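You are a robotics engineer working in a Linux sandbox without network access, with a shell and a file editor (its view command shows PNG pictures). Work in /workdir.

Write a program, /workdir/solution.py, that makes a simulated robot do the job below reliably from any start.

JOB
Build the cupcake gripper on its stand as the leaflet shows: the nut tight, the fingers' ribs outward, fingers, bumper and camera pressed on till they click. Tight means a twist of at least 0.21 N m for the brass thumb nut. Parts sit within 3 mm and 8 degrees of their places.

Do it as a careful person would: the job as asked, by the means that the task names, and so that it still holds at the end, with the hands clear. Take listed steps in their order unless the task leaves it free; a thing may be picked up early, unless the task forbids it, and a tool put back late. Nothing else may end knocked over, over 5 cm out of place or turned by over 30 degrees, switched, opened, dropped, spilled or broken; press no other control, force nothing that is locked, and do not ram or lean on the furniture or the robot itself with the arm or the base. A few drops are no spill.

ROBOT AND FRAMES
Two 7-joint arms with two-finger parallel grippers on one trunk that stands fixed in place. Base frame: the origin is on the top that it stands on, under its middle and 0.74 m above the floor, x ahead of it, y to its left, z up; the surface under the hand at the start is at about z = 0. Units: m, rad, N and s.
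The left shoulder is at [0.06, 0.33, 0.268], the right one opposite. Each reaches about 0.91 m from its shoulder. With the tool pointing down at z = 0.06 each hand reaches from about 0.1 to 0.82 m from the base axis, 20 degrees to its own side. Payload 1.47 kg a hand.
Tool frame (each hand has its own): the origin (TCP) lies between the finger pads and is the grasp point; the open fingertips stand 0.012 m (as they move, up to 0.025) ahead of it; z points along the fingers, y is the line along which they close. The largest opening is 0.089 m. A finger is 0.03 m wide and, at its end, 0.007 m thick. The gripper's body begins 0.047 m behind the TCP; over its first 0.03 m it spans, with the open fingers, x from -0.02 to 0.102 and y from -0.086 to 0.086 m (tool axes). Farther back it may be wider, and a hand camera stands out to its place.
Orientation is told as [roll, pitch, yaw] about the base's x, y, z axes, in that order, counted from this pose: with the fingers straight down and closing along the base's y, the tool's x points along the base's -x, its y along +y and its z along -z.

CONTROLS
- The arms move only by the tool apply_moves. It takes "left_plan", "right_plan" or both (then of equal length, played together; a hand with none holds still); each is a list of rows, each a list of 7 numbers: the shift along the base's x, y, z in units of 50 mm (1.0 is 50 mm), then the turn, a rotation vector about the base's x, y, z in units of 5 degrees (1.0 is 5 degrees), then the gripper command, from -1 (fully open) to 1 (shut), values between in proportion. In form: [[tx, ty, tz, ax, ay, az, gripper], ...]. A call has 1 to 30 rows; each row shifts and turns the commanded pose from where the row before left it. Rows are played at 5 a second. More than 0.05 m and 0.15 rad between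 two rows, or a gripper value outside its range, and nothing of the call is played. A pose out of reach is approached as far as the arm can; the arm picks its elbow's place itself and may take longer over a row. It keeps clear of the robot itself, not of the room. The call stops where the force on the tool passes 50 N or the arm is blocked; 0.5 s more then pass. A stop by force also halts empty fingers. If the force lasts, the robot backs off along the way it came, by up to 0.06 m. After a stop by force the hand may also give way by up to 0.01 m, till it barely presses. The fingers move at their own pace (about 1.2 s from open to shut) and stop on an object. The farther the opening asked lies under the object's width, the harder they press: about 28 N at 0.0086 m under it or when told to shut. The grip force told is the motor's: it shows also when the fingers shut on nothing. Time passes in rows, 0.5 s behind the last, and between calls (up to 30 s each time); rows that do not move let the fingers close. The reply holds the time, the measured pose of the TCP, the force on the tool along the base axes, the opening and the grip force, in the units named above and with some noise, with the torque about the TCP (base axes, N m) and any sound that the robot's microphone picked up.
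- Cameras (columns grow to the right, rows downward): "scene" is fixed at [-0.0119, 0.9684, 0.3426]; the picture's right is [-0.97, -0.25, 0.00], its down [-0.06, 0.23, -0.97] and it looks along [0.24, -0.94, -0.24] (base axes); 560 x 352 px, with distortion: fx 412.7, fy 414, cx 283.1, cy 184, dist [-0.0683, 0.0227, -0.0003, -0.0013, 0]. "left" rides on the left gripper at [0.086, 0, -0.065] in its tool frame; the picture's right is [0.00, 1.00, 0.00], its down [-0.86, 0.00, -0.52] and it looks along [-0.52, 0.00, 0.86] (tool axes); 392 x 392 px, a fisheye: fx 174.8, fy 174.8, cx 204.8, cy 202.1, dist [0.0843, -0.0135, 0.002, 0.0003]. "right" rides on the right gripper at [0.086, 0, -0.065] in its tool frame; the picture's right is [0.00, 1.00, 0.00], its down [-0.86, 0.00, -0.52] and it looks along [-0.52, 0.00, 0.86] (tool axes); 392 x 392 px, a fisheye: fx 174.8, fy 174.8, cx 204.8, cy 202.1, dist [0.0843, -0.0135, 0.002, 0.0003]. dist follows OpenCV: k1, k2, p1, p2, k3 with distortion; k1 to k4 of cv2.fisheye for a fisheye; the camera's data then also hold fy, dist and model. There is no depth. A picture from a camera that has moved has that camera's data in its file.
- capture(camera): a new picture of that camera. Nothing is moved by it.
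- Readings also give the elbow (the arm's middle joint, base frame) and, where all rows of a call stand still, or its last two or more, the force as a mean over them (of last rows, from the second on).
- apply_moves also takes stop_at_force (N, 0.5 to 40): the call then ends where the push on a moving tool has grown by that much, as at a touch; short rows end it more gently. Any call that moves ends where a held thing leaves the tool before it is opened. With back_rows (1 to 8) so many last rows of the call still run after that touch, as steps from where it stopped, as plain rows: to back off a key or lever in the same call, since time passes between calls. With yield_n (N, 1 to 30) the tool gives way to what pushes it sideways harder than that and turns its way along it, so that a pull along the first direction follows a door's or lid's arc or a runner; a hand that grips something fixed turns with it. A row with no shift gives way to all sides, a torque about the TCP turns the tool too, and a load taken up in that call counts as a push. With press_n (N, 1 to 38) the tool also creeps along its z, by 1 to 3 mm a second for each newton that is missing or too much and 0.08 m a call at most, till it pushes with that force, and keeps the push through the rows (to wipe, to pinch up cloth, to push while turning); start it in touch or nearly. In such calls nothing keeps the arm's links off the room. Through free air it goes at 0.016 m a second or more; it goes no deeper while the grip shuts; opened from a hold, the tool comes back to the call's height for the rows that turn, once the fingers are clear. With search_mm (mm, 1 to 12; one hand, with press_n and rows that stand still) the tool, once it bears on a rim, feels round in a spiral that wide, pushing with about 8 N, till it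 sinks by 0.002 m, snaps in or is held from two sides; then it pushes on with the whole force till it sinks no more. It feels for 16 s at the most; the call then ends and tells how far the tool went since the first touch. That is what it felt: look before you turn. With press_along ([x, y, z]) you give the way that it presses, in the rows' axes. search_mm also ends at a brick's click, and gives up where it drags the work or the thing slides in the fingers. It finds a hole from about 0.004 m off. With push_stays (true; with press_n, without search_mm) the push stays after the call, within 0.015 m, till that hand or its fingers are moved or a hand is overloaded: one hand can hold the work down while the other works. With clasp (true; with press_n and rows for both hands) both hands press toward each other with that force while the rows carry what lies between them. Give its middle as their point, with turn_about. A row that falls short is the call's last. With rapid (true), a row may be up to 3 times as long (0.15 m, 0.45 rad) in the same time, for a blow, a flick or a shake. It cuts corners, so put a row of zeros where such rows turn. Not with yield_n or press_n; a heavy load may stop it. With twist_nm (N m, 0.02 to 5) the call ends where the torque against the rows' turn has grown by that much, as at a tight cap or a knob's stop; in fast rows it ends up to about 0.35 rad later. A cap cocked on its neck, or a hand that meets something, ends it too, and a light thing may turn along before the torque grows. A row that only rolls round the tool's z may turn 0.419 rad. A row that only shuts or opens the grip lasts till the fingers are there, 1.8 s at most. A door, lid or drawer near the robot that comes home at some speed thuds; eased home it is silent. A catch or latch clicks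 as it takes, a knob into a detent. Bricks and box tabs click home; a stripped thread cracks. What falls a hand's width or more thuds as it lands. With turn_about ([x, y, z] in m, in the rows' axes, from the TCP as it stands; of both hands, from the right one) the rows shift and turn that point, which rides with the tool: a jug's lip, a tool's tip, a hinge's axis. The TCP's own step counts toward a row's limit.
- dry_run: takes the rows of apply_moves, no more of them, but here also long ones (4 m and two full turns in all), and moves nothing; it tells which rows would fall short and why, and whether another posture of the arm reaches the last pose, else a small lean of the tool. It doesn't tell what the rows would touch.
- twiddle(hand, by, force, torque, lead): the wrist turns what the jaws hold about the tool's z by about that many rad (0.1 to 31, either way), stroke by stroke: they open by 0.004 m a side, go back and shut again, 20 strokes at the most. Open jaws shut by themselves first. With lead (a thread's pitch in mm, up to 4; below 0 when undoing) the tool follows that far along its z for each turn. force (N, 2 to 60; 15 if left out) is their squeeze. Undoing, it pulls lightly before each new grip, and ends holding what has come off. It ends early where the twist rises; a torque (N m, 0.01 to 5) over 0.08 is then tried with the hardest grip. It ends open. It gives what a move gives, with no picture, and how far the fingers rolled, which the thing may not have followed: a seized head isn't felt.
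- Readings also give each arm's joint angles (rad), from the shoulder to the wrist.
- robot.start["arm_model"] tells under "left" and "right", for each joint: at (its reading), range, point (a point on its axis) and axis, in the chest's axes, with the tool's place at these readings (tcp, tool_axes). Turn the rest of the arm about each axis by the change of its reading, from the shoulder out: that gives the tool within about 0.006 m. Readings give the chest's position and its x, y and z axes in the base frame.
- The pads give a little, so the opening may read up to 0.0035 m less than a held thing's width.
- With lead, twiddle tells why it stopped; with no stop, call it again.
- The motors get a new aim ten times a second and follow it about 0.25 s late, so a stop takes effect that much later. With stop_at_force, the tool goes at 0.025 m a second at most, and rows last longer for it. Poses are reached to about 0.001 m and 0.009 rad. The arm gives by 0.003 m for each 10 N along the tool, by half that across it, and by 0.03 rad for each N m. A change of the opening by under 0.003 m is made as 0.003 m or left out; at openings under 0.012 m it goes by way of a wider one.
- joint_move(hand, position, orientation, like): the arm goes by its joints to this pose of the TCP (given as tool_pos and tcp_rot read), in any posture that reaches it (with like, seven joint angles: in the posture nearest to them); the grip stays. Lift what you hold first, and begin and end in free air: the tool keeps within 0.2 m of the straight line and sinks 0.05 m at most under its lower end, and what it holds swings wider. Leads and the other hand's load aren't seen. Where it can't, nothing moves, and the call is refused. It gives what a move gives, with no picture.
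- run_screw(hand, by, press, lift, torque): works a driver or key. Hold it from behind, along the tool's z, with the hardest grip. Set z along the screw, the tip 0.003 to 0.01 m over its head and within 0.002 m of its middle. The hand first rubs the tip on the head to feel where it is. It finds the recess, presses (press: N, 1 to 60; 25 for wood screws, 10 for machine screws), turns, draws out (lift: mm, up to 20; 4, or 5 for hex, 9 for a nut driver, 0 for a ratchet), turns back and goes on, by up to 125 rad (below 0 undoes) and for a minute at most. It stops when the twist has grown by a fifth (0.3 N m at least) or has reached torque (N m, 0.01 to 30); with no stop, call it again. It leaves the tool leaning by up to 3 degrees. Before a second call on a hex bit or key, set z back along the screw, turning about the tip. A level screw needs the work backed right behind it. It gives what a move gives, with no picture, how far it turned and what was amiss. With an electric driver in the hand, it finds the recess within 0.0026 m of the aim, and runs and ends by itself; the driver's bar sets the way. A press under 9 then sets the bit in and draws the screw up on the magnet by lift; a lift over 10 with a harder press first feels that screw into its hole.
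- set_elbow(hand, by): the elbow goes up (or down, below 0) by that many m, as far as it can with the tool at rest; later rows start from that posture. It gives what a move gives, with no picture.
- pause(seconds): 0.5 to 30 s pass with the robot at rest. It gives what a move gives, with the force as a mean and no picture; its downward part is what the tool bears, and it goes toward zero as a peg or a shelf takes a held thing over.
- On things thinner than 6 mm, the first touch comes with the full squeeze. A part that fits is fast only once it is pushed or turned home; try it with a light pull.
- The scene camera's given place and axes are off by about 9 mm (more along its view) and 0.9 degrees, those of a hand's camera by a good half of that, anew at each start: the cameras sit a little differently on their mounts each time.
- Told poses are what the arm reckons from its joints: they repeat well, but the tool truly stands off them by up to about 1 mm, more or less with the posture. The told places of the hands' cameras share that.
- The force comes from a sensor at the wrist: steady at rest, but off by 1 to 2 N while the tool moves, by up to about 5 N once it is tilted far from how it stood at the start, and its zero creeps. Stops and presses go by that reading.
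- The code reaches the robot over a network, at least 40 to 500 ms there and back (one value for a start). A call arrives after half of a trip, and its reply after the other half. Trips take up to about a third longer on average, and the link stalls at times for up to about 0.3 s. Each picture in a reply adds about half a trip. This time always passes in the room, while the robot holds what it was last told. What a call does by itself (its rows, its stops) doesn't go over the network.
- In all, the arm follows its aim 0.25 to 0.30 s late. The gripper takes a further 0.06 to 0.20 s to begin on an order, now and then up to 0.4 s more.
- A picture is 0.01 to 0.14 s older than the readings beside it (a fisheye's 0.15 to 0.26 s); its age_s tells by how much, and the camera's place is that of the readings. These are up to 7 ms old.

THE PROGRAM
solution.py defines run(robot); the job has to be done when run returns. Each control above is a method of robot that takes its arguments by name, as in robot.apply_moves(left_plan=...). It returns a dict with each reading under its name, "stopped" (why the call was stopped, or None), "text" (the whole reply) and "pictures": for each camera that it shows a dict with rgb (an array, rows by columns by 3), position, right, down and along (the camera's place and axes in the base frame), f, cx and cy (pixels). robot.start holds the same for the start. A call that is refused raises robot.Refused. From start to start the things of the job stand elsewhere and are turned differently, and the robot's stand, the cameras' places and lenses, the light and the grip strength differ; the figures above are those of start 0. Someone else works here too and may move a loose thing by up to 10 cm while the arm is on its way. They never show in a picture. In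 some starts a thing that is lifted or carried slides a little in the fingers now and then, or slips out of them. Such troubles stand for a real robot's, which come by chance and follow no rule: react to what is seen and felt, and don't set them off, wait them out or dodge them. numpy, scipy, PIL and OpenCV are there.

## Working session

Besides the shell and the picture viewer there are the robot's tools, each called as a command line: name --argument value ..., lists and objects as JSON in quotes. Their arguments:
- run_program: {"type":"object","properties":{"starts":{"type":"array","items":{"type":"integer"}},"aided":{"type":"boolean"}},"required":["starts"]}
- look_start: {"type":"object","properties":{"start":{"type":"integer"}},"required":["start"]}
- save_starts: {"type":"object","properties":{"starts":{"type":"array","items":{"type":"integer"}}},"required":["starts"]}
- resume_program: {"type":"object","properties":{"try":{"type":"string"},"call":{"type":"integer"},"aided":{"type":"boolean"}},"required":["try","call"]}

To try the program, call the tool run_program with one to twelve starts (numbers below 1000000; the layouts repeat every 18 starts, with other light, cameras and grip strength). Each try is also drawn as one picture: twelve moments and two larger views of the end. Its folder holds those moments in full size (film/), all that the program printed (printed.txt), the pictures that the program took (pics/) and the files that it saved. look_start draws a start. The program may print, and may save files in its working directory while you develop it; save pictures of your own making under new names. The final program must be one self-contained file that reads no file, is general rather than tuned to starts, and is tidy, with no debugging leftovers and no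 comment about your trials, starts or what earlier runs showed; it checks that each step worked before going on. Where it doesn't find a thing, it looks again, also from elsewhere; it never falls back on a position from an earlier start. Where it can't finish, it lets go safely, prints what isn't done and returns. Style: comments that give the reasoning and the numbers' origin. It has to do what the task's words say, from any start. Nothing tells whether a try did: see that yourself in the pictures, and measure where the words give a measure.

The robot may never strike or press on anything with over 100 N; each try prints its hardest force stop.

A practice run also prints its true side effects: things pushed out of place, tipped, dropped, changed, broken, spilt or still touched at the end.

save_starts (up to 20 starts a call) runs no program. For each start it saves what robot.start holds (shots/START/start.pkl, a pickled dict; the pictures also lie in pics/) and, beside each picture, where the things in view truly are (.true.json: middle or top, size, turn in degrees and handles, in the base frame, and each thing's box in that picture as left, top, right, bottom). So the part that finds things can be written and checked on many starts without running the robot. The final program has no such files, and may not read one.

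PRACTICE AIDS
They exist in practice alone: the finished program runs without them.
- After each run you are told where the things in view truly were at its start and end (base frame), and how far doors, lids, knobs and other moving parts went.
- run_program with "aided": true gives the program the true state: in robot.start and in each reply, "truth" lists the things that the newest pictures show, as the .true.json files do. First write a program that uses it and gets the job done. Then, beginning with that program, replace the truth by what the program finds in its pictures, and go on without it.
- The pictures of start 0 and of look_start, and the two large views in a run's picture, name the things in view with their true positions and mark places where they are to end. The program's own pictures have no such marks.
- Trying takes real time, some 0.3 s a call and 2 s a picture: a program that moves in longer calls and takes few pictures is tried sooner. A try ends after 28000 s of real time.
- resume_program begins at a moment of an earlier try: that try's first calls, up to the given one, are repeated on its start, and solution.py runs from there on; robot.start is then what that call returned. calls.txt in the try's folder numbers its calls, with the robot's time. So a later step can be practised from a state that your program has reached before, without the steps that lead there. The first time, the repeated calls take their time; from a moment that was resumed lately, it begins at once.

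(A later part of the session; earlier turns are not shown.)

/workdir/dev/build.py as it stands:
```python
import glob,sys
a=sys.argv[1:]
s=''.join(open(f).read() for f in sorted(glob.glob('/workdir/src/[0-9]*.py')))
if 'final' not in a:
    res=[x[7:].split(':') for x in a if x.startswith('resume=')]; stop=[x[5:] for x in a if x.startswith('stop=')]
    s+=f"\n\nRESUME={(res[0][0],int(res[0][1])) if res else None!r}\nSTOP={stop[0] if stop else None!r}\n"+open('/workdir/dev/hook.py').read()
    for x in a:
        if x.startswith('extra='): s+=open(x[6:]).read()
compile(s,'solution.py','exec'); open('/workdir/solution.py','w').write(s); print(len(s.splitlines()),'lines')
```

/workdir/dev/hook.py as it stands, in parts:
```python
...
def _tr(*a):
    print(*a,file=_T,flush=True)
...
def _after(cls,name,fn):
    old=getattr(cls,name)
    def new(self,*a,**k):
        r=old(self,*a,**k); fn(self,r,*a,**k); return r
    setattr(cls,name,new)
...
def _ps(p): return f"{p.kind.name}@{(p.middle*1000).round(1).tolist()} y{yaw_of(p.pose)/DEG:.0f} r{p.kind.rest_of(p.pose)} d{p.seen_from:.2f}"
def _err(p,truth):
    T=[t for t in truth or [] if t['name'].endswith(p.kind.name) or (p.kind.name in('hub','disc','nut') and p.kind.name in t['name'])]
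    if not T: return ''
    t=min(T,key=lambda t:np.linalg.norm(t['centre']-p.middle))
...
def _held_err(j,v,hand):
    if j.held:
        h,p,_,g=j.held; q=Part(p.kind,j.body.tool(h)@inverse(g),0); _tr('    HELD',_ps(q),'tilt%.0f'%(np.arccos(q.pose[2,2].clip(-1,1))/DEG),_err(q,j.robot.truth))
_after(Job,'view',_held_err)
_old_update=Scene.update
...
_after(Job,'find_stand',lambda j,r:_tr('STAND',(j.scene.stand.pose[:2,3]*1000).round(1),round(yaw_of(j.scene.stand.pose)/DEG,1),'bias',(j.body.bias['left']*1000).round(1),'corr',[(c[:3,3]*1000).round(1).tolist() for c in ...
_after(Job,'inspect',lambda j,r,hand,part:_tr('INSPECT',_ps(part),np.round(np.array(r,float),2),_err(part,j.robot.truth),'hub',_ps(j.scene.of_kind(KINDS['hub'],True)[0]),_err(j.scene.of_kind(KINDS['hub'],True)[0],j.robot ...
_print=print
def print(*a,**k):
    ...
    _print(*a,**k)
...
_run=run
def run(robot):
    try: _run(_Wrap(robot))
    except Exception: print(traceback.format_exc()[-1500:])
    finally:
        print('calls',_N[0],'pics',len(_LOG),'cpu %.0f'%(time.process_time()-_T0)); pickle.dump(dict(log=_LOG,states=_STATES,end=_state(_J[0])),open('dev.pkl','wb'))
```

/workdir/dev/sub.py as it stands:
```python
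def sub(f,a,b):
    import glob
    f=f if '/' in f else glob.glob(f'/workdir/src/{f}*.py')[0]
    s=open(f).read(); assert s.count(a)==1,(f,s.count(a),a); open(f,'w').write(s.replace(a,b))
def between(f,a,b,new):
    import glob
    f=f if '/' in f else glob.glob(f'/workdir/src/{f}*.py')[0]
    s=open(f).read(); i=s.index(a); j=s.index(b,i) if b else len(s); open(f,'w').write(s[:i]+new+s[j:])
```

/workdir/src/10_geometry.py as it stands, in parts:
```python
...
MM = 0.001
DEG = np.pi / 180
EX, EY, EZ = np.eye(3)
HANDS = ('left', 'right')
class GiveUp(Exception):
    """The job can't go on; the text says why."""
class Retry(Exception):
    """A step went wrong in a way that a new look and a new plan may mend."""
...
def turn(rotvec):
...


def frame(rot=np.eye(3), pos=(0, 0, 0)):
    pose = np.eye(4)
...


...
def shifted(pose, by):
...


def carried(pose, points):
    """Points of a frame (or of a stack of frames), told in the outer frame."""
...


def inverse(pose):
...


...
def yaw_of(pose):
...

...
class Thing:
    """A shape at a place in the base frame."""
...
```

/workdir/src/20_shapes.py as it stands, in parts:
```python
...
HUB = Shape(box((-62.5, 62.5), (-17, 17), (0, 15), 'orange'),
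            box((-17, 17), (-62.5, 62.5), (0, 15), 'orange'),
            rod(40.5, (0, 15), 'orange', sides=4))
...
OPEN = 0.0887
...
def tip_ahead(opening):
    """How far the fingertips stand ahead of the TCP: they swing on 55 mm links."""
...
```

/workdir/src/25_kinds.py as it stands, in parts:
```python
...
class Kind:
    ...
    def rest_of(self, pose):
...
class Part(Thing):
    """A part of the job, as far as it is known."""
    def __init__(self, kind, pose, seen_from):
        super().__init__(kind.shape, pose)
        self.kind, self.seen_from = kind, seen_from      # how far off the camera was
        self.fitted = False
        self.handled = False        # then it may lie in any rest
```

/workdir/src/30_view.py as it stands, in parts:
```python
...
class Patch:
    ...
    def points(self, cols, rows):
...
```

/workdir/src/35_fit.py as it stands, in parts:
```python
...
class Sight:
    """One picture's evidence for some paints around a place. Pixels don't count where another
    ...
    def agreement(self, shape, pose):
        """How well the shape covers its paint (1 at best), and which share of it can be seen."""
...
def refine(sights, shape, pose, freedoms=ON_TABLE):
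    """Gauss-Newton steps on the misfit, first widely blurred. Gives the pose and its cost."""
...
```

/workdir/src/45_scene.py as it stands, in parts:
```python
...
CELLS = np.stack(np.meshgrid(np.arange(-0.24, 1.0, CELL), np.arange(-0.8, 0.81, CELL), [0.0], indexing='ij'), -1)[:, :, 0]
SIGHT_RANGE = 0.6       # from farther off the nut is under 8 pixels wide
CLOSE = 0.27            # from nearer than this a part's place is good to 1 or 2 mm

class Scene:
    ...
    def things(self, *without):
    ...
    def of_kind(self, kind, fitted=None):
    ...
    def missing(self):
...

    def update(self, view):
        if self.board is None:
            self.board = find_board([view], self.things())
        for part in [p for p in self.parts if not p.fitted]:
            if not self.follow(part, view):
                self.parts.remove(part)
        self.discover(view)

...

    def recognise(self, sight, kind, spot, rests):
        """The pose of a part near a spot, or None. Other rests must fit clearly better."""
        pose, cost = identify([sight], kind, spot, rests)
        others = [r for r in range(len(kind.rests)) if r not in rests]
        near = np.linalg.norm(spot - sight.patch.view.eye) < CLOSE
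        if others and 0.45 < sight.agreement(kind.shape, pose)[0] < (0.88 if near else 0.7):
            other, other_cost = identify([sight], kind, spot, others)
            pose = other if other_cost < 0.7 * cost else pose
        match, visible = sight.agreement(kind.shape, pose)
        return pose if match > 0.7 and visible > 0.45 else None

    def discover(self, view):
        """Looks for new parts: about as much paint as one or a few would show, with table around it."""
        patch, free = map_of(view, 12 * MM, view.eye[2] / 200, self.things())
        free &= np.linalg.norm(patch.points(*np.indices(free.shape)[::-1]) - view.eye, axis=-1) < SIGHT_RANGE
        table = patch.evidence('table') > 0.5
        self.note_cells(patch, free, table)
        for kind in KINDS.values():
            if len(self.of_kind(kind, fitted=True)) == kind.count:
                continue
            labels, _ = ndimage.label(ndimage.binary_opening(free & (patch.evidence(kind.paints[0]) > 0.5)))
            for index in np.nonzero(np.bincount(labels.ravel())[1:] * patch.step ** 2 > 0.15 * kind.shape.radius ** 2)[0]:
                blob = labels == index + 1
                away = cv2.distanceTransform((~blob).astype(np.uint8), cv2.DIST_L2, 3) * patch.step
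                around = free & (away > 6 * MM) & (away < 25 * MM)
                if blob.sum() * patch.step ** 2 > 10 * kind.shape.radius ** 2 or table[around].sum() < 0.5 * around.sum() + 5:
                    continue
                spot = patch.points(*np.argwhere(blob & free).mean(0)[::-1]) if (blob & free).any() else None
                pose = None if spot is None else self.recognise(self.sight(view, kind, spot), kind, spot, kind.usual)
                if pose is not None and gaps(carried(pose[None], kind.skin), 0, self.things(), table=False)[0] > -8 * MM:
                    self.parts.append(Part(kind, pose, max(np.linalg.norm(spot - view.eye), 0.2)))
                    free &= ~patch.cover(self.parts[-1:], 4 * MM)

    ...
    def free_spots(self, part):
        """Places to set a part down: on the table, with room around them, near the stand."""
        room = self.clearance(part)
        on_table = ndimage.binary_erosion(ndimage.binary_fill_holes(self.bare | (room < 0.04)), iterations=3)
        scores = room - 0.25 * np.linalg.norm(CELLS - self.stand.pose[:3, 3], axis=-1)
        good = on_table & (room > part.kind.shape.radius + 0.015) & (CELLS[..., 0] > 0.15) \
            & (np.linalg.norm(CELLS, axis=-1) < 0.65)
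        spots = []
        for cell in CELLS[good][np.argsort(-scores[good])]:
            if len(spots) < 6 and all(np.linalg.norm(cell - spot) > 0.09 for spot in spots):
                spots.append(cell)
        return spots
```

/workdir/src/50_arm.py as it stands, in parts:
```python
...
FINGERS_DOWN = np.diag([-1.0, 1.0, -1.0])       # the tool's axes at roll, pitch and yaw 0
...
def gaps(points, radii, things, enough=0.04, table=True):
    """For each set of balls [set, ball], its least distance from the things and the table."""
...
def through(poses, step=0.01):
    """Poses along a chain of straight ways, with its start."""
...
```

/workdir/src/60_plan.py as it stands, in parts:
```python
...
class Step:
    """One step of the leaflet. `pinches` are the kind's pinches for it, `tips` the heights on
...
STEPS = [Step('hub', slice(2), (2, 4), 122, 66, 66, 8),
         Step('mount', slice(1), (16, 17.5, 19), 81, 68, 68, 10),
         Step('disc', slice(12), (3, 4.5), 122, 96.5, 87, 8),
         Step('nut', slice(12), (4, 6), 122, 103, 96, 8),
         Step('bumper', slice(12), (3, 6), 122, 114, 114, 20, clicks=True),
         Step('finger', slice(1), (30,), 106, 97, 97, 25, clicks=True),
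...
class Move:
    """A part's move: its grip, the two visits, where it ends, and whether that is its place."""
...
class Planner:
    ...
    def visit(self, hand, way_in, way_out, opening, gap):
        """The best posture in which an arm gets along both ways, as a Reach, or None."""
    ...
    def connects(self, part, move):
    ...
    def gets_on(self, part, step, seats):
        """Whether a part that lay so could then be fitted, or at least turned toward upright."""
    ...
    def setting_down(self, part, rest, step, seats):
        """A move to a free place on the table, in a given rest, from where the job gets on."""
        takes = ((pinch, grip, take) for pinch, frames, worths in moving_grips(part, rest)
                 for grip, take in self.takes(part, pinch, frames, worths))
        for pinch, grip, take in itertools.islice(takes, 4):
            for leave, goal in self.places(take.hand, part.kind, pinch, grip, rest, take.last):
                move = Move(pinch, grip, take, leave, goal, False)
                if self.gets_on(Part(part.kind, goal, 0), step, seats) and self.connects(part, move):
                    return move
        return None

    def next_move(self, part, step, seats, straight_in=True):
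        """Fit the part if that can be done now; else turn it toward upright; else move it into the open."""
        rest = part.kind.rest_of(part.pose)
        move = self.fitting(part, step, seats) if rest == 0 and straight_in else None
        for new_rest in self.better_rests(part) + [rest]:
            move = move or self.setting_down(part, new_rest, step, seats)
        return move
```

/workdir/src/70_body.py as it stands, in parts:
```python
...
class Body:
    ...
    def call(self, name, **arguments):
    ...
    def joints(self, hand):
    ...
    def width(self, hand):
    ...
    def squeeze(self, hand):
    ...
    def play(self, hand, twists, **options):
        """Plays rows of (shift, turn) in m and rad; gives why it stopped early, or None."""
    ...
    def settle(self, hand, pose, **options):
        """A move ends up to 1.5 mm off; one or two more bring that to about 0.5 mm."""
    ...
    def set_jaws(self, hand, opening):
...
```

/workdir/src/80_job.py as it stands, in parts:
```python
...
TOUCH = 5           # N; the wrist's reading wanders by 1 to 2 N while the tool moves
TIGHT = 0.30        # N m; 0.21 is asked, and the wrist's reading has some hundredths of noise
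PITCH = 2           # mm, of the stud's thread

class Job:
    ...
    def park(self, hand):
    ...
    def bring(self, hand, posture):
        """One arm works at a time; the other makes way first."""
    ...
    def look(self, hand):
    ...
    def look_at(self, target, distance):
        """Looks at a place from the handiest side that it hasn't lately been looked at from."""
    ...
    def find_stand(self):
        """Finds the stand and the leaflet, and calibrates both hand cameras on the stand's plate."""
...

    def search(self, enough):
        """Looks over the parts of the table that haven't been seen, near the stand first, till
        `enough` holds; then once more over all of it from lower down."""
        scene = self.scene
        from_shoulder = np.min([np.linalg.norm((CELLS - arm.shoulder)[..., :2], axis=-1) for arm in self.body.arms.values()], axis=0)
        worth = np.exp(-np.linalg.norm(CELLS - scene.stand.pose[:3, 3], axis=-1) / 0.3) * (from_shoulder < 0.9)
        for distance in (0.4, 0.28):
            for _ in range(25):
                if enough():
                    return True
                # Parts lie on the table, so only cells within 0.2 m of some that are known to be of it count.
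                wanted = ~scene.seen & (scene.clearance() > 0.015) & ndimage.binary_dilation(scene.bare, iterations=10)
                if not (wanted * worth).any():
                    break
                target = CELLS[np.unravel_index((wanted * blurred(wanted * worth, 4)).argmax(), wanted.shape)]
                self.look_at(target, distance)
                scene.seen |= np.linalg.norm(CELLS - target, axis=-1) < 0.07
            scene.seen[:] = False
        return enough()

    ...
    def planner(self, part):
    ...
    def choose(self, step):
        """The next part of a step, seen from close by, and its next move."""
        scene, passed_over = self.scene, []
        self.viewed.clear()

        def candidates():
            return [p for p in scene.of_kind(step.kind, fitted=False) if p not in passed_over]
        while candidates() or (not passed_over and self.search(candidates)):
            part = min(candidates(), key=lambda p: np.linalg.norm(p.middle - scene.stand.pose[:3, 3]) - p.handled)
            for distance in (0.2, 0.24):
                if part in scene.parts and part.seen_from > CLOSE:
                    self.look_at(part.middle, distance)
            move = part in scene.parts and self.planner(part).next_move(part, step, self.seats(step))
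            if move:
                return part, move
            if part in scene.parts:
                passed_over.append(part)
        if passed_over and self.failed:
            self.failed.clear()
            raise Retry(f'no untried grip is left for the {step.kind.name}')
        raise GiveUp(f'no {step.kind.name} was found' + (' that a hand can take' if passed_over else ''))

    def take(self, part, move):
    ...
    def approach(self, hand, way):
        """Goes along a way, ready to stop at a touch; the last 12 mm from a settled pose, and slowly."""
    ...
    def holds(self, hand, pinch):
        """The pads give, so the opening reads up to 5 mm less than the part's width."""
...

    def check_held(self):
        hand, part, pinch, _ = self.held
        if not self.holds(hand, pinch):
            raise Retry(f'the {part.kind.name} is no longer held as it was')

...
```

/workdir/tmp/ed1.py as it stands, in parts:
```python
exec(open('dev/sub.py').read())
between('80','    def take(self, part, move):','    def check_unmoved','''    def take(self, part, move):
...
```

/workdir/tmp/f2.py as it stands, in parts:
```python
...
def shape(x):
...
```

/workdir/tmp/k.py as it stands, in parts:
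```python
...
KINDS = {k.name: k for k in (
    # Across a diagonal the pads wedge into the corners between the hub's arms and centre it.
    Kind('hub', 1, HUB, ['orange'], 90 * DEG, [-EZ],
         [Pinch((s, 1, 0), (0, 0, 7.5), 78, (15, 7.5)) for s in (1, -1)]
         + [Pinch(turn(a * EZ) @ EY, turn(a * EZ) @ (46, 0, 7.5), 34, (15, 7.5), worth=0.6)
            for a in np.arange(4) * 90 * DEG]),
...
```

```bash
cd /workdir && export OMP_NUM_THREADS=1 && python3 - <<'EOF'
exec(open('dev/sub.py').read())
sub('80',"PITCH = 2           # mm, of the stud's thread","PITCH = 1.25        # mm, of the M8 stud")
sub('60',"Step('nut', slice(12), (4, 6), 122, 103, 96, 8),","Step('nut', slice(12), (4, 6), 122, 103, 103, 8),")
sub('60',"""        for pinch, grip, take in itertools.islice(takes, 4):
            for leave, goal in self.places(take.hand, part.kind, pinch, grip, rest, take.last):
                move = Move(pinch, grip, take, leave, goal, False)
                if self.gets_on(Part(part.kind, goal, 0), step, seats) and self.connects(part, move):
                    return move
        return None
""","""        for pinch, grip, take in itertools.islice(takes, 16):
            moves = (Move(pinch, grip, take, leave, goal, False)
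                     for leave, goal in self.places(take.hand, part.kind, pinch, grip, rest, take.last))
            move = next((m for m in moves if self.gets_on(Part(part.kind, m.goal, 0), step, seats)), None)
            if move and self.connects(part, move):
                return move
        return None
""")
sub('60',"def next_move(self, part, step, seats, straight_in=True):","def next_move(self, part, step, seats):")
sub('60',"if rest == 0 and straight_in else None","if rest == 0 else None")
sub('25',"""        self.handled = False        # then it may lie in any rest
""","""        self.handled = False        # then it may lie in any rest
        self.slides = 0             # how often it was seen to have slid in the jaws
""")
between('80','    def check_held','def run(robot)','''    def is_empty(self, hand):
        return self.body.width(hand) < 4 * MM or self.body.squeeze(hand) < 8

    def check_held(self):
        hand, part, pinch, _ = self.held
        if not self.holds(hand, pinch):
            raise Retry(f'the {part.kind.name} is no longer held as it was')

    def check_slide(self):
        """A carried part may slide along the pads. The hand's camera tells that to about 2 mm,
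        but for a part as black as the jaws. So that a misleading picture can't go on
        for ever, each alarm has to be clearer than the last."""
        hand, part, pinch, grip = self.held
        tool = self.body.tool(hand)
        pose = tool @ inverse(grip)
        sight = Sight(self.body.view(hand), Thing(part.shape, pose).middle, part.shape.radius + 0.025,
                      part.kind.paints, self.scene.things(), level=1)
        if 'black' in part.kind.paints or sight.agreement(part.shape, pose)[1] < 0.15:
            return
        seen = refine([sight], part.shape, pose, np.r_[tool[:3, 0], 0, 0, 0][None])[0]
        slide = np.linalg.norm(seen[:3, 3] - pose[:3, 3])
        if slide > (4.5 + 2 * part.slides) * MM:
            part.slides += 1
            self.held = hand, part, pinch, inverse(seen) @ tool
            raise Retry(f'the {part.kind.name} has slid by {slide / MM:.0f} mm in the jaws')

    def let_go(self, visit, pose):
        """Opens the jaws on a part that now has that pose, and backs off."""
        hand, part, _, _ = self.held
        self.body.set_jaws(hand, visit.opening)
        self.held, part.pose = None, pose
        self.scene.parts.append(part)
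        self.body.move(hand, shifted(self.body.tool(hand), visit.way_out[-1][:3, 3] - visit.tool[:3, 3]))

    def set_down(self, visit, goal):
        """Puts the held part on the table, if a look shows the place still free."""
        body, (hand, part, _, grip) = self.body, self.held
        tool = goal @ grip
        self.bring(hand, visit.first)
        self.look(hand)
        room = self.room(hand)
        if self.is_empty(hand):
            raise Retry(f'the {part.kind.name} has slipped out')
        if gaps(carried(through(visit.way_in), room.points), room.radii, room.things, table=False).min() < 0:
            raise Retry(f'the place for the {part.kind.name} is taken')
        if not body.move(hand, shifted(tool, 8 * MM * EZ), stop_at_force=TOUCH):
            body.move(hand, shifted(tool, -3 * MM * EZ), step=1.5 * MM, stop_at_force=3)
        self.let_go(visit, shifted(goal, (body.tool(hand) - tool)[:3, 3] * (1, 1, 0)))
        part.seen_from = 0.2
        self.look(hand)

    # ---- fitting

    def put_on(self, step, move):
        """Brings the held part into its place, and sees that it stays there."""
        body, (hand, part, _, grip) = self.body, self.held
        tool = move.goal @ grip
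        self.bring(hand, move.leave.first)
        try:
            self.check_held()
            body.settle(hand, shifted(tool, (step.rim - step.depth + 8 * MM) * EZ), stop_at_force=TOUCH)
            self.check_slide()
            self.push_home(step, tool)
        except Retry:
            body.move(hand, shifted(body.tool(hand), (move.leave.way_in[0] - body.tool(hand))[2, 3] * EZ))
            raise
        part.fitted = True
        self.let_go(move.leave, shifted(move.goal, (step.seat - step.depth) * EZ))
        self.inspect(hand, part)

    def push_home(self, step, tool):
        """Lowers the held part till it bears. A light push gets it past a chamfer; if that won't
        do, the hand feels round for the hole. A part that clicks is then pushed ever harder."""
        body, hand = self.body, self.held[0]
        feels = [dict(press_n=8), dict(press_n=step.press, search_mm=3), dict(press_n=step.press, search_mm=5)]
        pushes = [dict(press_n=step.press + more) for more in (0, 5, 10)] if step.clicks else []
        body.clicked = False
        body.move(hand, shifted(tool, -MM * EZ), step=2.5 * MM, stop_at_force=4)
        while True:
            down = self.is_down(tool)
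            if body.clicked if step.clicks else down:
                return
            left = pushes if down else feels or pushes
            if not left:
                break
            body.play(hand, np.zeros((6, 6)), press_along=[0, 0, -1], **left.pop(0))
        # No click was heard; if it holds against a light pull, it is home all the same.
        if not (down and body.move(hand, shifted(body.tool(hand), 4 * MM * EZ), step=MM, stop_at_force=TOUCH)):
            raise Retry(f'the {step.kind.name} did not go home')

    def is_down(self, tool):
        """Whether the held part is within 5 mm of its depth; every rim is 8 mm or more above that."""
        self.check_held()
        off = (self.body.tool(self.held[0]) - tool)[:3, 3]
        if np.linalg.norm(off[:2]) > 8 * MM or off[2] < -6 * MM:
            raise Retry(f'the {self.held[1].kind.name} slid off its place')
        return off[2] < 5 * MM

    def inspect(self, hand, part):
        """Checks by eye that a fitted part is in its place; if in doubt, from two more sides."""
        view = self.look(hand)
        for _ in range(3):
            if view is None or self.scene.shows_fitted(part, view):
                return
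            view = self.look_at(part.middle, 0.2)
        self.scene.parts.remove(part)
        self.find_lost(part.middle)
        raise Retry(f'the {part.kind.name} did not stay in its place')

    def tighten(self):
        """Runs the nut down with the hand that put it on, and then tries its twist."""
        body, hand = self.body, self.active
        nut = self.scene.of_kind(KINDS['nut'], fitted=True)[0]
        top = nut.pose[2, 3]
        for _ in range(3):
            # The fingertips end 4 mm above the nut's underside, clear of the disc.
            grip = frame(turn(yaw_of(frame(body.tool(hand)[:3, :3] @ FINGERS_DOWN)) * EZ) @ FINGERS_DOWN,
                         nut.pose[:3, 3] + (4 * MM + tip_ahead(0.029)) * EZ)
            body.set_jaws(hand, 0.044)
            self.approach(hand, [shifted(grip, 0.05 * EZ), grip])
            for _ in range(4):      # it takes about 37 rad
                if body.call('twiddle', hand=hand, by=12, force=15, torque=TIGHT, lead=PITCH):
                    break
            nut.pose[2, 3] = max(NUT_SEAT, nut.pose[2, 3] + body.tool(hand)[2, 3] - grip[2, 3])
            body.set_jaws(hand, 0)
            resists = body.play(hand, [np.r_[0, 0, 0, -1.5 * DEG * EZ]] * 10, twist_nm=TIGHT - 0.04)
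            body.set_jaws(hand, 0.044)
            body.move(hand, shifted(body.tool(hand), 0.07 * EZ))
            if resists and nut.pose[2, 3] < (top + NUT_SEAT) / 2:
                return self.inspect(hand, nut)
        raise GiveUp('the nut did not get tight')

    # ---- mishaps

    def find_lost(self, place):
        """Looks for a part that fell, till it is found: it would be in the way otherwise."""
        self.scene.seen[:] = False
        self.viewed.clear()
        self.look_at(place * (1, 1, 0), 0.3)
        self.search(lambda: not self.scene.missing(), place)

    def recover(self):
        """After a mishap: puts down what is still held, or finds what has slipped out."""
        if not self.held:
            return
        body, (hand, part, pinch, grip) = self.body, self.held
        rest = part.kind.rest_of(body.tool(hand) @ inverse(grip))
        places = self.planner(part).places(hand, part.kind, pinch, grip, rest, body.joints(hand))
        for _ in range(12):
            if self.is_empty(hand):
                place, self.held = body.tool(hand)[:3, 3], None
                body.move(hand, shifted(body.tool(hand), 0.06 * EZ), stop_at_force=TOUCH)
                body.set_jaws(hand, 0.06)
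                return self.find_lost(place)
            try:
                return self.set_down(*next(places))
            except Retry:
                continue
            except StopIteration:
                break
        raise GiveUp(f'there is no place to put the {part.kind.name} down')

    def fit(self, step):
        """Gets one part of a step into its place."""
        for _ in range(16):
            try:
                part, move = self.choose(step)
                self.take(part, move)
                if move.final:
                    return self.put_on(step, move)
                self.set_down(move.leave, move.goal)
                self.failed.append((move.leave.hand, move.leave.tool))      # if that won't help, try another place
            except Retry as trouble:
                print(f'Trying again: {trouble}.')
                self.recover()
        raise GiveUp(f'the {step.kind.name} would not go into its place')

    def build(self):
        if not self.scene.stand:
            self.find_stand()
            self.search(lambda: not self.scene.missing(), self.scene.stand.middle)
        for step in STEPS:
            while len(self.scene.of_kind(step.kind, fitted=True)) < step.kind.count:
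                self.fit(step)
                if step.kind.name == 'nut':
                    self.tighten()

    def clear_hands(self):
        """Lowers whatever is still held till it bears, lets go, and takes both arms away."""
        body = self.body
        if self.held:
            hand, self.held = self.held[0], None
            start = body.tool(hand)
            body.move(hand, shifted(start, -start[2, 3] * EZ), stop_at_force=3)
            body.set_jaws(hand, min(OPEN, body.width(hand) + 0.02))
            body.move(hand, start)
        for hand in HANDS:
            try:
                self.park(hand)
            except Retry as trouble:
                print(f'The hand stays where it is: {trouble}.')


''')
sub('80',"PITCH = 1.25 ","NUT_SEAT = 96 * MM  # the disc's top\nPITCH = 1.25 ")
sub('80','''    def search(self, enough):
        """Looks over the parts of the table that haven't been seen, near the stand first, till
        `enough` holds; then once more over all of it from lower down."""''','''    def search(self, enough, near):
        """Looks over the parts of the table that haven't been seen, near a place first, till
        `enough` holds; then once more over all of it from lower down."""''')
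sub('80',"np.exp(-np.linalg.norm(CELLS - scene.stand.pose[:3, 3], axis=-1) / 0.3) * (from_shoulder < 0.9)","np.exp(-np.linalg.norm((CELLS - near)[..., :2], axis=-1) / 0.3) * (from_shoulder < 0.9) * scene.in_range(CELLS)")
sub('80',"self.search(candidates))","self.search(candidates, scene.stand.middle))")
sub('45','''    def update(self, view):
''','''    def in_range(self, points):
        return np.linalg.norm((points - self.stand.middle)[..., :2], axis=-1) < WORKPLACE

    def update(self, view):
''')
sub('45',"""CLOSE = 0.27 ""","""WORKPLACE = 0.62        # radius about the stand; beyond it are other tables, with other jobs' parts
CLOSE = 0.27 """)
sub('45',"""        free &= np.linalg.norm(patch.points(*np.indices(free.shape)[::-1]) - view.eye, axis=-1) < SIGHT_RANGE
""","""        points = patch.points(*np.indices(free.shape)[::-1])
        free &= (np.linalg.norm(points - view.eye, axis=-1) < SIGHT_RANGE) & self.in_range(points)
""")
sub('45','''    def recognise(self''','''    def shows_fitted(self, part, view):
        """False if a view shows that a fitted part isn't in its place. It also follows the hub's play."""
        hub = self.of_kind(KINDS['hub'], fitted=True)[0]
        sight = self.sight(view, hub.kind, hub.middle, hub, level=hub.pose[2, 3])
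        pose = refine([sight], HUB, hub.pose)[0]
        match, visible = sight.agreement(HUB, pose)
        if match > 0.8 and visible > 0.3 and np.linalg.norm(pose[:3, 3] - hub.pose[:3, 3]) < 3 * MM:
            for rider in [p for p in self.parts if p.fitted and p.kind.name in ('mount', 'finger')]:
                rider.pose = pose @ inverse(hub.pose) @ rider.pose
            hub.pose = pose
        match, visible = self.sight(view, part.kind, part.middle, part, level=part.pose[2, 3] + 0.012).agreement(part.shape, part.pose)
        return match > 0.5 or visible < 0.2

    def recognise(self''')
sub('dev/hook.py',"_after(Job,'inspect',lambda j,r,hand,part:_tr('INSPECT',_ps(part),np.round(np.array(r,float),2),_err(part,j.robot.truth),'hub',_ps(j.scene.of_kind(KINDS['hub'],True)[0]),_err(j.scene.of_kind(KINDS['hub'],True)[0],j.robot.truth)))",
"_after(Scene,'shows_fitted',lambda s,r,part,view:_tr('INSPECT',r,_ps(part),np.round(np.array(s.sight(view,part.kind,part.middle,part,level=part.pose[2,3]+0.012).agreement(part.shape,part.pose),float),2),_err(part,_J[0].robot.truth),'hub',_ps(s.of_kind(KINDS['hub'],True)[0]),_err(s.of_kind(KINDS['hub'],True)[0],_J[0].robot.truth)))")
sub('dev/hook.py',"_after(Job,'view',_held_err)","_after(Body,'view',lambda b,v,hand,picture=None:_held_err(_J[0],v,hand))")
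EOF
python3 dev/build.py; (timeout 570 python3 dev/plantest.py 11 > tmp/p0.txt 2>&1 &  timeout 570 python3 dev/plantest.py 17 6 > tmp/p1.txt 2>&1; wait); cat tmp/p0.txt tmp/p1.txt
```

```text
2107 lines
11: hub[r] mou[lp2,l] mou[l] mou[l] mou[lp0/35(C2.8)(t17),r] dis[l] nut[r] bum[l] fin[lp1,rp1/25(C2.0),l] fin[lp1/24(C2.2),l] fin[lp1/24(C2.2),l] fin[rp1/24(C2.0),l] cam[rp0/45(c2.1),l/15] 37
17: hub[r] mou[r(c2.4)] mou[r] mou[l] mou[lp0/34(c2.9),r] dis[r] nut[r] bum[l] fin[lp1/24(C2.0),r] fin[lp1/24(C2.6),r] fin[lp1,lp1/25(C2.0),r] fin[lp1/24(C2.1),r] cam[rp0/45(t16),l/15] 37
6: hub[r] mou[lp2,r] mou[lp0/20(c1.8),r] mou[rp0/9,l] mou[l] dis[l] nut[l] bum[l] fin[rp3/9,lp1/25(C2.1),r] fin[rp2/65(c1.6),l] fin[lp1/24(C2.1),r] fin[lp1/24(c1.7)(C2.2),l] cam[rp0/45(C1.8),l/15] 29
```

```bash
cd /workdir && export OMP_NUM_THREADS=1 && python3 - <<'EOF'
exec(open('dev/sub.py').read())
sub('80',"                self.failed.append((move.leave.hand, move.leave.tool))      # if that won't help, try another place\n","")
sub('45',"""            & (np.linalg.norm(CELLS, axis=-1) < 0.65)
""","""            & (np.linalg.norm(CELLS, axis=-1) < 0.65) & (np.linalg.norm(CELLS - part.middle, axis=-1) > 0.05)
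""")
sub('45','"""Places to set a part down: on','"""Other places to set a part down: on')
EOF
python3 dev/build.py
```

```text
2106 lines
```

run_program --starts '[1,2,4,5,6,7,8,9]' --aided true

```text
start 1: the program ran to its end; ended at 827 s after 429 calls; force stops 0; side effects: none; picture: runs/016_start1/film.png
truly, at the start (base frame, m): orange cross hub middle [0.39, 0.084, 0.008], turned 6.0 degrees; white finger mount middle [0.297, 0.208, 0.02], turned 164.0 degrees; white finger mount middle [0.111, 0.196, 0.019], turned -23.0 degrees; white finger mount middle [0.138, 0.065, 0.019], turned -90.0 degrees; white finger mount middle [0.34, -0.189, 0.019], turned 126.0 degrees; red clamp disc middle [0.183, -0.14, 0.005], turned 10.0 degrees; brass thumb nut middle [0.278, -0.353, 0.008], turned -50.0 degrees; green palm bumper middle [0.363, -0.363, 0.009], turned 161.0 degrees; black camera middle [0.479, -0.053, 0.012], turned 155.0 degrees; blue finger middle [0.221, -0.002, 0.011], turned 57.0 degrees; blue finger middle [0.331, -0.255, 0.011], turned 74.0 degrees; blue finger middle [0.209, -0.489, 0.011], turned -79.0 degrees; blue finger middle [0.429, -0.388, 0.011], turned 157.0 degrees; cupcake gripper leaflet middle [0.603, -0.077, 0.133], turned -91.0 degrees; parts board middle [0.25, 0.155, 0.008], turned -90.0 degrees
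truly, at the end (base frame, m): orange cross hub middle [0.34, -0.08, 0.074], turned 0.0 degrees; white finger mount middle [0.381, -0.079, 0.087], turned 1.0 degrees; white finger mount middle [0.298, -0.08, 0.087], turned -179.0 degrees; white finger mount middle [0.34, -0.121, 0.087], turned -90.0 degrees; white finger mount middle [0.339, -0.038, 0.087], turned 90.0 degrees; red clamp disc middle [0.34, -0.08, 0.092], turned 67.0 degrees; brass thumb nut middle [0.278, -0.353, 0.008], turned -50.0 degrees; green palm bumper middle [0.363, -0.363, 0.009], turned 161.0 degrees; black camera middle [0.479, -0.053, 0.012], turned 155.0 degrees; blue finger middle [0.221, -0.002, 0.011], turned 57.0 degrees; blue finger middle [0.331, -0.255, 0.011], turned 74.0 degrees; blue finger middle [0.209, -0.489, 0.011], turned -79.0 degrees; blue finger middle [0.429, -0.388, 0.011], turned 157.0 degrees
[92] Trying again: the jaws shut to 0.0 mm on the mount.
[110] Trying again: the jaws shut to 0.0 mm on the mount.
[128] Trying again: the jaws shut to 0.0 mm on the mount.
[147] Trying again: the jaws shut to 0.0 mm on the mount.
[168] Trying again: the jaws shut to 0.0 mm on the mount.
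[190] Trying again: the jaws shut to 0.0 mm on the mount.
[210] Trying again: the jaws shut to 0.0 mm on the mount.
[232] Trying again: the jaws shut to 0.0 mm on the mount.
[255] Trying again: the jaws shut to 0.0 mm on the mount.
[275] Trying again: the jaws shut to 0.0 mm on the mount.
[313] Trying again: the mount is not where it was.
[403] Trying again: the jaws shut to 0.0 mm on the disc.
[425] Trying again: the nut is not where it was.
[425] Trying again: no untried grip is left for the nut.
[425] Not finished: no nut was found that a hand can take.
[429] calls 429 pics 77 cpu 170

start 2: the program ran to its end; ended at 1286 s after 540 calls; force stops 0; side effects: none; picture: runs/016_start2/film.png
truly, at the start (base frame, m): orange cross hub middle [0.431, 0.274, 0.008], turned 175.0 degrees; white finger mount middle [0.167, 0.207, 0.019], turned 114.0 degrees; white finger mount middle [0.143, 0.018, 0.019], turned 32.0 degrees; white finger mount middle [0.361, -0.123, 0.019], turned -173.0 degrees; white finger mount middle [0.396, 0.146, 0.019], turned 39.0 degrees; red clamp disc middle [0.273, -0.138, 0.005], turned 85.0 degrees; brass thumb nut middle [0.418, -0.353, 0.008], turned 144.0 degrees; green palm bumper middle [0.371, -0.174, 0.009], turned -104.0 degrees; black camera middle [0.396, -0.47, 0.012], turned -48.0 degrees; blue finger middle [0.186, -0.277, 0.011], turned 52.0 degrees; blue finger middle [0.365, -0.257, 0.011], turned -151.0 degrees; blue finger middle [0.458, -0.02, 0.011], turned -20.0 degrees; blue finger middle [0.125, -0.159, 0.011], turned 117.0 degrees; cupcake gripper leaflet middle [0.607, -0.035, 0.133], turned -91.0 degrees; parts board middle [0.25, 0.205, 0.008], turned -90.0 degrees
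truly, at the end (base frame, m): orange cross hub middle [0.34, -0.03, 0.074], turned -178.0 degrees; white finger mount middle [0.299, -0.032, 0.087], turned -179.0 degrees; white finger mount middle [0.338, 0.012, 0.087], turned 91.0 degrees; white finger mount middle [0.342, -0.072, 0.087], turned -88.0 degrees; white finger mount middle [0.382, -0.028, 0.087], turned 2.0 degrees; red clamp disc middle [0.34, -0.03, 0.091], turned 129.0 degrees; brass thumb nut middle [0.34, -0.03, 0.104], turned 153.0 degrees; green palm bumper middle [0.34, -0.03, 0.123], turned -89.0 degrees; black camera middle [0.284, -0.086, 0.062], turned 51.0 degrees; blue finger middle [0.298, -0.032, 0.136], turned -180.0 degrees; blue finger middle [0.383, -0.028, 0.136], turned 1.0 degrees; blue finger middle [0.342, -0.073, 0.136], turned -89.0 degrees; blue finger middle [0.338, 0.012, 0.136], turned 91.0 degrees
[155] Trying again: the arm fell short.
[535] The gripper is built.
[539] calls 539 pics 83 cpu 66

start 4: the program ran to its end; ended at 1140 s after 516 calls; force stops 0; side effects: none; picture: runs/016_start4/film.png
truly, at the start (base frame, m): orange cross hub middle [0.401, 0.194, 0.008], turned -44.0 degrees; white finger mount middle [0.172, 0.146, 0.019], turned -104.0 degrees; white finger mount middle [0.125, -0.099, 0.019], turned -177.0 degrees; white finger mount middle [0.25, -0.139, 0.019], turned 116.0 degrees; white finger mount middle [0.439, -0.052, 0.019], turned 137.0 degrees; red clamp disc middle [0.23, -0.235, 0.005], turned 85.0 degrees; brass thumb nut middle [0.299, -0.232, 0.008], turned 50.0 degrees; green palm bumper middle [0.513, -0.437, 0.009], turned -125.0 degrees; black camera middle [0.377, -0.362, 0.012], turned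 138.0 degrees; blue finger middle [0.21, -0.379, 0.011], turned 107.0 degrees; blue finger middle [0.474, -0.326, 0.011], turned 35.0 degrees; blue finger middle [0.212, -0.475, 0.011], turned -153.0 degrees; blue finger middle [0.416, -0.474, 0.011], turned -86.0 degrees; cupcake gripper leaflet middle [0.609, -0.05, 0.133], turned -92.0 degrees; parts board middle [0.25, 0.155, 0.008], turned -90.0 degrees
truly, at the end (base frame, m): orange cross hub middle [0.34, -0.08, 0.074], turned -89.0 degrees; white finger mount middle [0.381, -0.079, 0.087], turned -2.0 degrees; white finger mount middle [0.34, -0.121, 0.087], turned -89.0 degrees; white finger mount middle [0.299, -0.081, 0.087], turned -179.0 degrees; red clamp disc middle [0.34, -0.08, 0.091], turned 105.0 degrees; black camera middle [0.377, -0.362, 0.012], turned 138.0 degrees; blue finger middle [0.339, -0.037, 0.136], turned 89.0 degrees; blue finger middle [0.298, -0.081, 0.136], turned 179.0 degrees; blue finger middle [0.241, -0.28, 0.039], turned 60.0 degrees; blue finger middle [0.34, -0.122, 0.136], turned -92.0 degrees; parts board middle [0.25, 0.155, 0.008], turned -90.0 degrees; cupcake gripper leaflet middle [0.609, -0.05, 0.133], turned -92.0 degrees
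[212] Trying again: the left arm stopped on its way: it fell short.
[514] Trying again: the left arm has no free way.
[514] Trying again: the left arm has no free way.
[514] Trying again: the left arm has no free way.
[514] Trying again: the left arm has no free way.
[514] Trying again: the left arm has no free way.
[514] Trying again: the left arm has no free way.
[514] Trying again: the left arm has no free way.
[514] Trying again: the left arm has no free way.
[514] Trying again: the left arm has no free way.
[514] Trying again: the left arm has no free way.
[514] Trying again: the left arm has no free way.
[514] Trying again: the left arm has no free way.
[514] Trying again: the left arm has no free way.
[514] Trying again: the left arm has no free way.
[514] Not finished: the finger would not go into its place.
[514] The hand stays where it is: the left arm has no free way.
[514] calls 514 pics 75 cpu 134

start 5: the program ran to its end; ended at 882 s after 392 calls; force stops 0; side effects: none; picture: runs/016_start5/film.png
truly, at the start (base frame, m): orange cross hub middle [0.391, 0.173, 0.008], turned -110.0 degrees; white finger mount middle [0.195, 0.255, 0.019], turned 90.0 degrees; white finger mount middle [0.379, 0.344, 0.019], turned -176.0 degrees; white finger mount middle [0.279, 0.402, 0.019], turned 118.0 degrees; white finger mount middle [0.432, -0.152, 0.019], turned -23.0 degrees; red clamp disc middle [0.292, -0.162, 0.005], turned -158.0 degrees; brass thumb nut middle [0.174, -0.251, 0.008], turned -18.0 degrees; green palm bumper middle [0.267, -0.293, 0.009], turned -175.0 degrees; black camera middle [0.256, -0.386, 0.012], turned -140.0 degrees; blue finger middle [0.089, -0.14, 0.011], turned 44.0 degrees; blue finger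 middle [0.4, -0.34, 0.011], turned -90.0 degrees; blue finger middle [0.177, -0.05, 0.011], turned -43.0 degrees; blue finger middle [0.412, -0.443, 0.011], turned -103.0 degrees; parts board middle [0.25, 0.205, 0.008], turned -90.0 degrees; cupcake gripper leaflet middle [0.599, -0.034, 0.133], turned -89.0 degrees
truly, at the end (base frame, m): orange cross hub middle [0.34, -0.03, 0.074], turned -91.0 degrees; white finger mount middle [0.341, 0.011, 0.087], turned 88.0 degrees; white finger mount middle [0.299, -0.029, 0.087], turned 179.0 degrees; white finger mount middle [0.34, -0.072, 0.087], turned -91.0 degrees; white finger mount middle [0.382, -0.031, 0.087], turned 0.0 degrees; red clamp disc middle [0.34, -0.03, 0.091], turned -145.0 degrees; brass thumb nut middle [0.34, -0.03, 0.104], turned -44.0 degrees; green palm bumper middle [0.34, -0.03, 0.123], turned -160.0 degrees; black camera middle [0.256, -0.386, 0.012], turned -140.0 degrees; blue finger middle [0.089, -0.14, 0.011], turned 44.0 degrees; blue finger middle [0.4, -0.34, 0.011], turned -90.0 degrees; blue finger middle [0.38, -0.219, 0.039], turned 91.0 degrees; blue finger middle [0.412, -0.443, 0.011], turned -103.0 degrees; cupcake gripper leaflet middle [0.599, -0.034, 0.133], turned -89.0 degrees; parts board middle [0.25, 0.205, 0.008], turned -90.0 degrees
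[81] Trying again: the mount has slid by 14 mm in the jaws.
[112] Trying again: the mount has slid by 10 mm in the jaws.
[127] Trying again: the mount is not where it was.
[129] Trying again: the mount is not where it was.
[146] Trying again: the mount has slid by 15 mm in the jaws.
[231] Trying again: the mount is not where it was.
[392] Trying again: the left arm has no free way.
[392] Trying again: the left arm has no free way.
[392] Trying again: the left arm has no free way.
[392] Trying again: the left arm has no free way.
[392] Trying again: the left arm has no free way.
[392] Trying again: the left arm has no free way.
[392] Trying again: the left arm has no free way.
[392] Trying again: the left arm has no free way.
[392] Trying again: the left arm has no free way.
[392] Trying again: the left arm has no free way.
[392] Trying again: the left arm has no free way.
[392] Trying again: the left arm has no free way.
[392] Trying again: the left arm has no free way.
[392] Trying again: the left arm has no free way.
[392] Trying again: the left arm has no free way.
[392] Not finished: the finger would not go into its place.
[392] The hand stays where it is: the left arm has no free way.
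[392] calls 392 pics 66 cpu 112

start 6: the program ran to its end; ended at 1491 s after 680 calls; force stops 0; side effects: none; picture: runs/016_start6/film.png
truly, at the start (base frame, m): orange cross hub middle [0.317, 0.178, 0.008], turned 91.0 degrees; white finger mount middle [0.382, 0.295, 0.019], turned -121.0 degrees; white finger mount middle [0.201, -0.044, 0.019], turned -112.0 degrees; white finger mount middle [0.191, -0.276, 0.019], turned -40.0 degrees; white finger mount middle [0.089, 0.055, 0.019], turned 19.0 degrees; red clamp disc middle [0.292, -0.295, 0.005], turned 0.0 degrees; brass thumb nut middle [0.27, -0.194, 0.008], turned -84.0 degrees; green palm bumper middle [0.396, 0.011, 0.009], turned 50.0 degrees; black camera middle [0.163, -0.334, 0.012], turned -5.0 degrees; blue finger middle [0.294, 0.01, 0.011], turned 92.0 degrees; blue finger middle [0.084, -0.079, 0.011], turned 140.0 degrees; blue finger middle [0.396, -0.286, 0.011], turned -67.0 degrees; blue finger middle [0.386, -0.398, 0.011], turned -134.0 degrees; cupcake gripper leaflet middle [0.559, -0.08, 0.133], turned -90.0 degrees
truly, at the end (base frame, m): orange cross hub middle [0.29, -0.08, 0.074], turned 89.0 degrees; white finger mount middle [0.249, -0.079, 0.087], turned 179.0 degrees; white finger mount middle [0.332, -0.081, 0.087], turned 0.0 degrees; white finger mount middle [0.291, -0.038, 0.087], turned 89.0 degrees; white finger mount middle [0.29, -0.122, 0.087], turned -91.0 degrees; red clamp disc middle [0.29, -0.08, 0.091], turned 19.0 degrees; brass thumb nut middle [0.29, -0.08, 0.104], turned -112.0 degrees; green palm bumper middle [0.29, -0.08, 0.123], turned 5.0 degrees; black camera middle [0.234, -0.136, 0.062], turned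 21.0 degrees; blue finger middle [0.333, -0.081, 0.136], turned -1.0 degrees; blue finger middle [0.29, -0.123, 0.136], turned -92.0 degrees; blue finger middle [0.291, -0.037, 0.136], turned 89.0 degrees; blue finger middle [0.248, -0.079, 0.136], turned 179.0 degrees; cupcake gripper leaflet middle [0.559, -0.08, 0.133], turned -90.0 degrees; parts board middle [0.2, 0.155, 0.008], turned -90.0 degrees
[316] Trying again: the jaws shut to 54.7 mm on the finger.
[334] Trying again: the jaws shut to 57.9 mm on the finger.
[353] Trying again: the jaws shut to 55.2 mm on the finger.
[369] Trying again: the jaws shut to 55.2 mm on the finger.
[388] Trying again: the jaws shut to 54.7 mm on the finger.
[406] Trying again: the jaws shut to 55.7 mm on the finger.
[422] Trying again: the jaws shut to 0.0 mm on the finger.
[678] The gripper is built.
[679] The hand stays where it is: the left arm stopped on its way: it fell short.
[679] calls 679 pics 98 cpu 122

start 7: the program ran to its end; ended at 1190 s after 522 calls; force stops 0; side effects: none; picture: runs/016_start7/film.png
truly, at the start (base frame, m): orange cross hub middle [0.731, -0.082, 0.008], turned 177.0 degrees; white finger mount middle [0.874, -0.057, 0.019], turned 133.0 degrees; white finger mount middle [0.664, 0.115, 0.019], turned -169.0 degrees; white finger mount middle [0.616, 0.053, 0.019], turned 16.0 degrees; white finger mount middle [0.588, 0.158, 0.019], turned -153.0 degrees; red clamp disc middle [0.419, 0.008, 0.005], turned 18.0 degrees; brass thumb nut middle [0.36, 0.133, 0.008], turned -32.0 degrees; green palm bumper middle [0.231, 0.116, 0.009], turned 93.0 degrees; black camera middle [0.54, 0.051, 0.012], turned -2.0 degrees; blue finger middle [0.569, -0.139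, 0.011], turned -84.0 degrees; blue finger middle [0.493, 0.102, 0.011], turned -119.0 degrees; blue finger middle [0.271, -0.202, 0.011], turned 47.0 degrees; blue finger middle [0.469, -0.123, 0.011], turned -174.0 degrees; cupcake gripper leaflet middle [0.623, -0.301, 0.133], turned 180.0 degrees
truly, at the end (base frame, m): orange cross hub middle [0.57, -0.04, 0.074], turned 179.0 degrees; white finger mount middle [0.57, -0.081, 0.087], turned -91.0 degrees; white finger mount middle [0.529, -0.039, 0.087], turned 178.0 degrees; white finger mount middle [0.612, -0.041, 0.087], turned 0.0 degrees; white finger mount middle [0.572, 0.002, 0.087], turned 89.0 degrees; red clamp disc middle [0.57, -0.04, 0.091], turned 30.0 degrees; brass thumb nut middle [0.57, -0.04, 0.104], turned -84.0 degrees; green palm bumper middle [0.57, -0.04, 0.123], turned 48.0 degrees; black camera middle [0.514, 0.016, 0.062], turned 93.0 degrees; blue finger middle [0.528, -0.038, 0.136], turned 179.0 degrees; blue finger middle [0.572, 0.003, 0.136], turned 89.0 degrees; blue finger middle [0.57, -0.082, 0.136], turned -92.0 degrees; blue finger middle [0.613, -0.041, 0.136], turned -1.0 degrees
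[307] Trying again: the finger is not where it was.
[456] Trying again: there is less room at the camera than it seemed.
[514] The gripper is built.
[519] calls 519 pics 78 cpu 83

start 8: the program ran to its end; ended at 1609 s after 709 calls; force stops 0; side effects: none; picture: runs/016_start8/film.png
truly, at the start (base frame, m): orange cross hub middle [0.366, 0.316, 0.008], turned 178.0 degrees; white finger mount middle [0.073, 0.132, 0.019], turned -53.0 degrees; white finger mount middle [0.15, 0.468, 0.019], turned 101.0 degrees; white finger mount middle [0.222, -0.015, 0.019], turned -172.0 degrees; white finger mount middle [0.243, 0.09, 0.019], turned 20.0 degrees; red clamp disc middle [0.178, -0.134, 0.005], turned -101.0 degrees; brass thumb nut middle [0.407, -0.382, 0.008], turned 25.0 degrees; green palm bumper middle [0.248, -0.308, 0.009], turned -167.0 degrees; black camera middle [0.088, -0.117, 0.012], turned -69.0 degrees; blue finger middle [0.302, -0.187, 0.011], turned 121.0 degrees; blue finger middle [0.38, -0.277, 0.011], turned -26.0 degrees; blue finger middle [0.339, -0.069, 0.011], turned -70.0 degrees; blue finger middle [0.467, -0.189, 0.011], turned 23.0 degrees; cupcake gripper leaflet middle [0.609, 0.07, 0.133], turned -90.0 degrees
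truly, at the end (base frame, m): orange cross hub middle [0.34, 0.071, 0.074], turned 180.0 degrees; white finger mount middle [0.298, 0.071, 0.087], turned 180.0 degrees; white finger mount middle [0.34, 0.112, 0.087], turned 89.0 degrees; white finger mount middle [0.339, 0.029, 0.087], turned -90.0 degrees; white finger mount middle [0.381, 0.071, 0.087], turned -2.0 degrees; red clamp disc middle [0.34, 0.07, 0.091], turned -58.0 degrees; brass thumb nut middle [0.34, 0.07, 0.104], turned 33.0 degrees; green palm bumper middle [0.34, 0.07, 0.123], turned -152.0 degrees; black camera middle [0.284, 0.014, 0.062], turned 15.0 degrees; blue finger middle [0.339, 0.028, 0.136], turned -91.0 degrees; blue finger middle [0.34, 0.113, 0.136], turned 90.0 degrees; blue finger middle [0.382, 0.071, 0.136], turned -1.0 degrees; blue finger middle [0.297, 0.071, 0.136], turned 179.0 degrees
[319] Trying again: the mount is not where it was.
[661] Trying again: the camera is not where it was.
[702] The gripper is built.
[706] calls 706 pics 120 cpu 162

start 9: the program ran to its end; ended at 1140 s after 546 calls; force stops 0; side effects: none; picture: runs/016_start9/film.png
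truly, at the start (base frame, m): orange cross hub middle [0.199, 0.186, 0.008], turned -43.0 degrees; white finger mount middle [0.128, -0.112, 0.019], turned 130.0 degrees; white finger mount middle [0.091, 0.15, 0.019], turned 161.0 degrees; white finger mount middle [0.039, -0.151, 0.019], turned 113.0 degrees; white finger mount middle [0.26, 0.079, 0.019], turned 101.0 degrees; red clamp disc middle [0.266, -0.226, 0.005], turned -180.0 degrees; brass thumb nut middle [0.398, 0.035, 0.008], turned 6.0 degrees; green palm bumper middle [0.443, -0.355, 0.009], turned 12.0 degrees; black camera middle [0.383, -0.289, 0.012], turned 21.0 degrees; blue finger middle [0.212, -0.122, 0.011], turned -146.0 degrees; blue finger middle [0.36, -0.155, 0.011], turned 124.0 degrees; blue finger middle [0.426, -0.08, 0.011], turned 129.0 degrees; blue finger middle [0.527, -0.206, 0.011], turned 116.0 degrees; cupcake gripper leaflet middle [0.487, 0.162, 0.133], turned -45.0 degrees
truly, at the end (base frame, m): orange cross hub middle [0.297, -0.028, 0.074], turned -47.0 degrees; white finger mount middle [0.267, -0.056, 0.087], turned -137.0 degrees; white finger mount middle [0.269, 0.002, 0.087], turned 133.0 degrees; white finger mount middle [0.325, -0.059, 0.087], turned -44.0 degrees; white finger mount middle [0.327, 0.0, 0.087], turned 43.0 degrees; red clamp disc middle [0.297, -0.028, 0.091], turned -179.0 degrees; brass thumb nut middle [0.297, -0.028, 0.104], turned -32.0 degrees; green palm bumper middle [0.297, -0.028, 0.123], turned 73.0 degrees; black camera middle [0.297, -0.107, 0.062], turned -61.0 degrees; blue finger middle [0.268, 0.003, 0.136], turned 136.0 degrees; blue finger middle [0.328, 0.0, 0.136], turned 45.0 degrees; blue finger middle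 [0.266, -0.057, 0.136], turned -135.0 degrees; blue finger middle [0.326, -0.06, 0.136], turned -44.0 degrees
[85] Trying again: the jaws shut to 0.0 mm on the mount.
[542] The gripper is built.
[546] calls 546 pics 83 cpu 99
```

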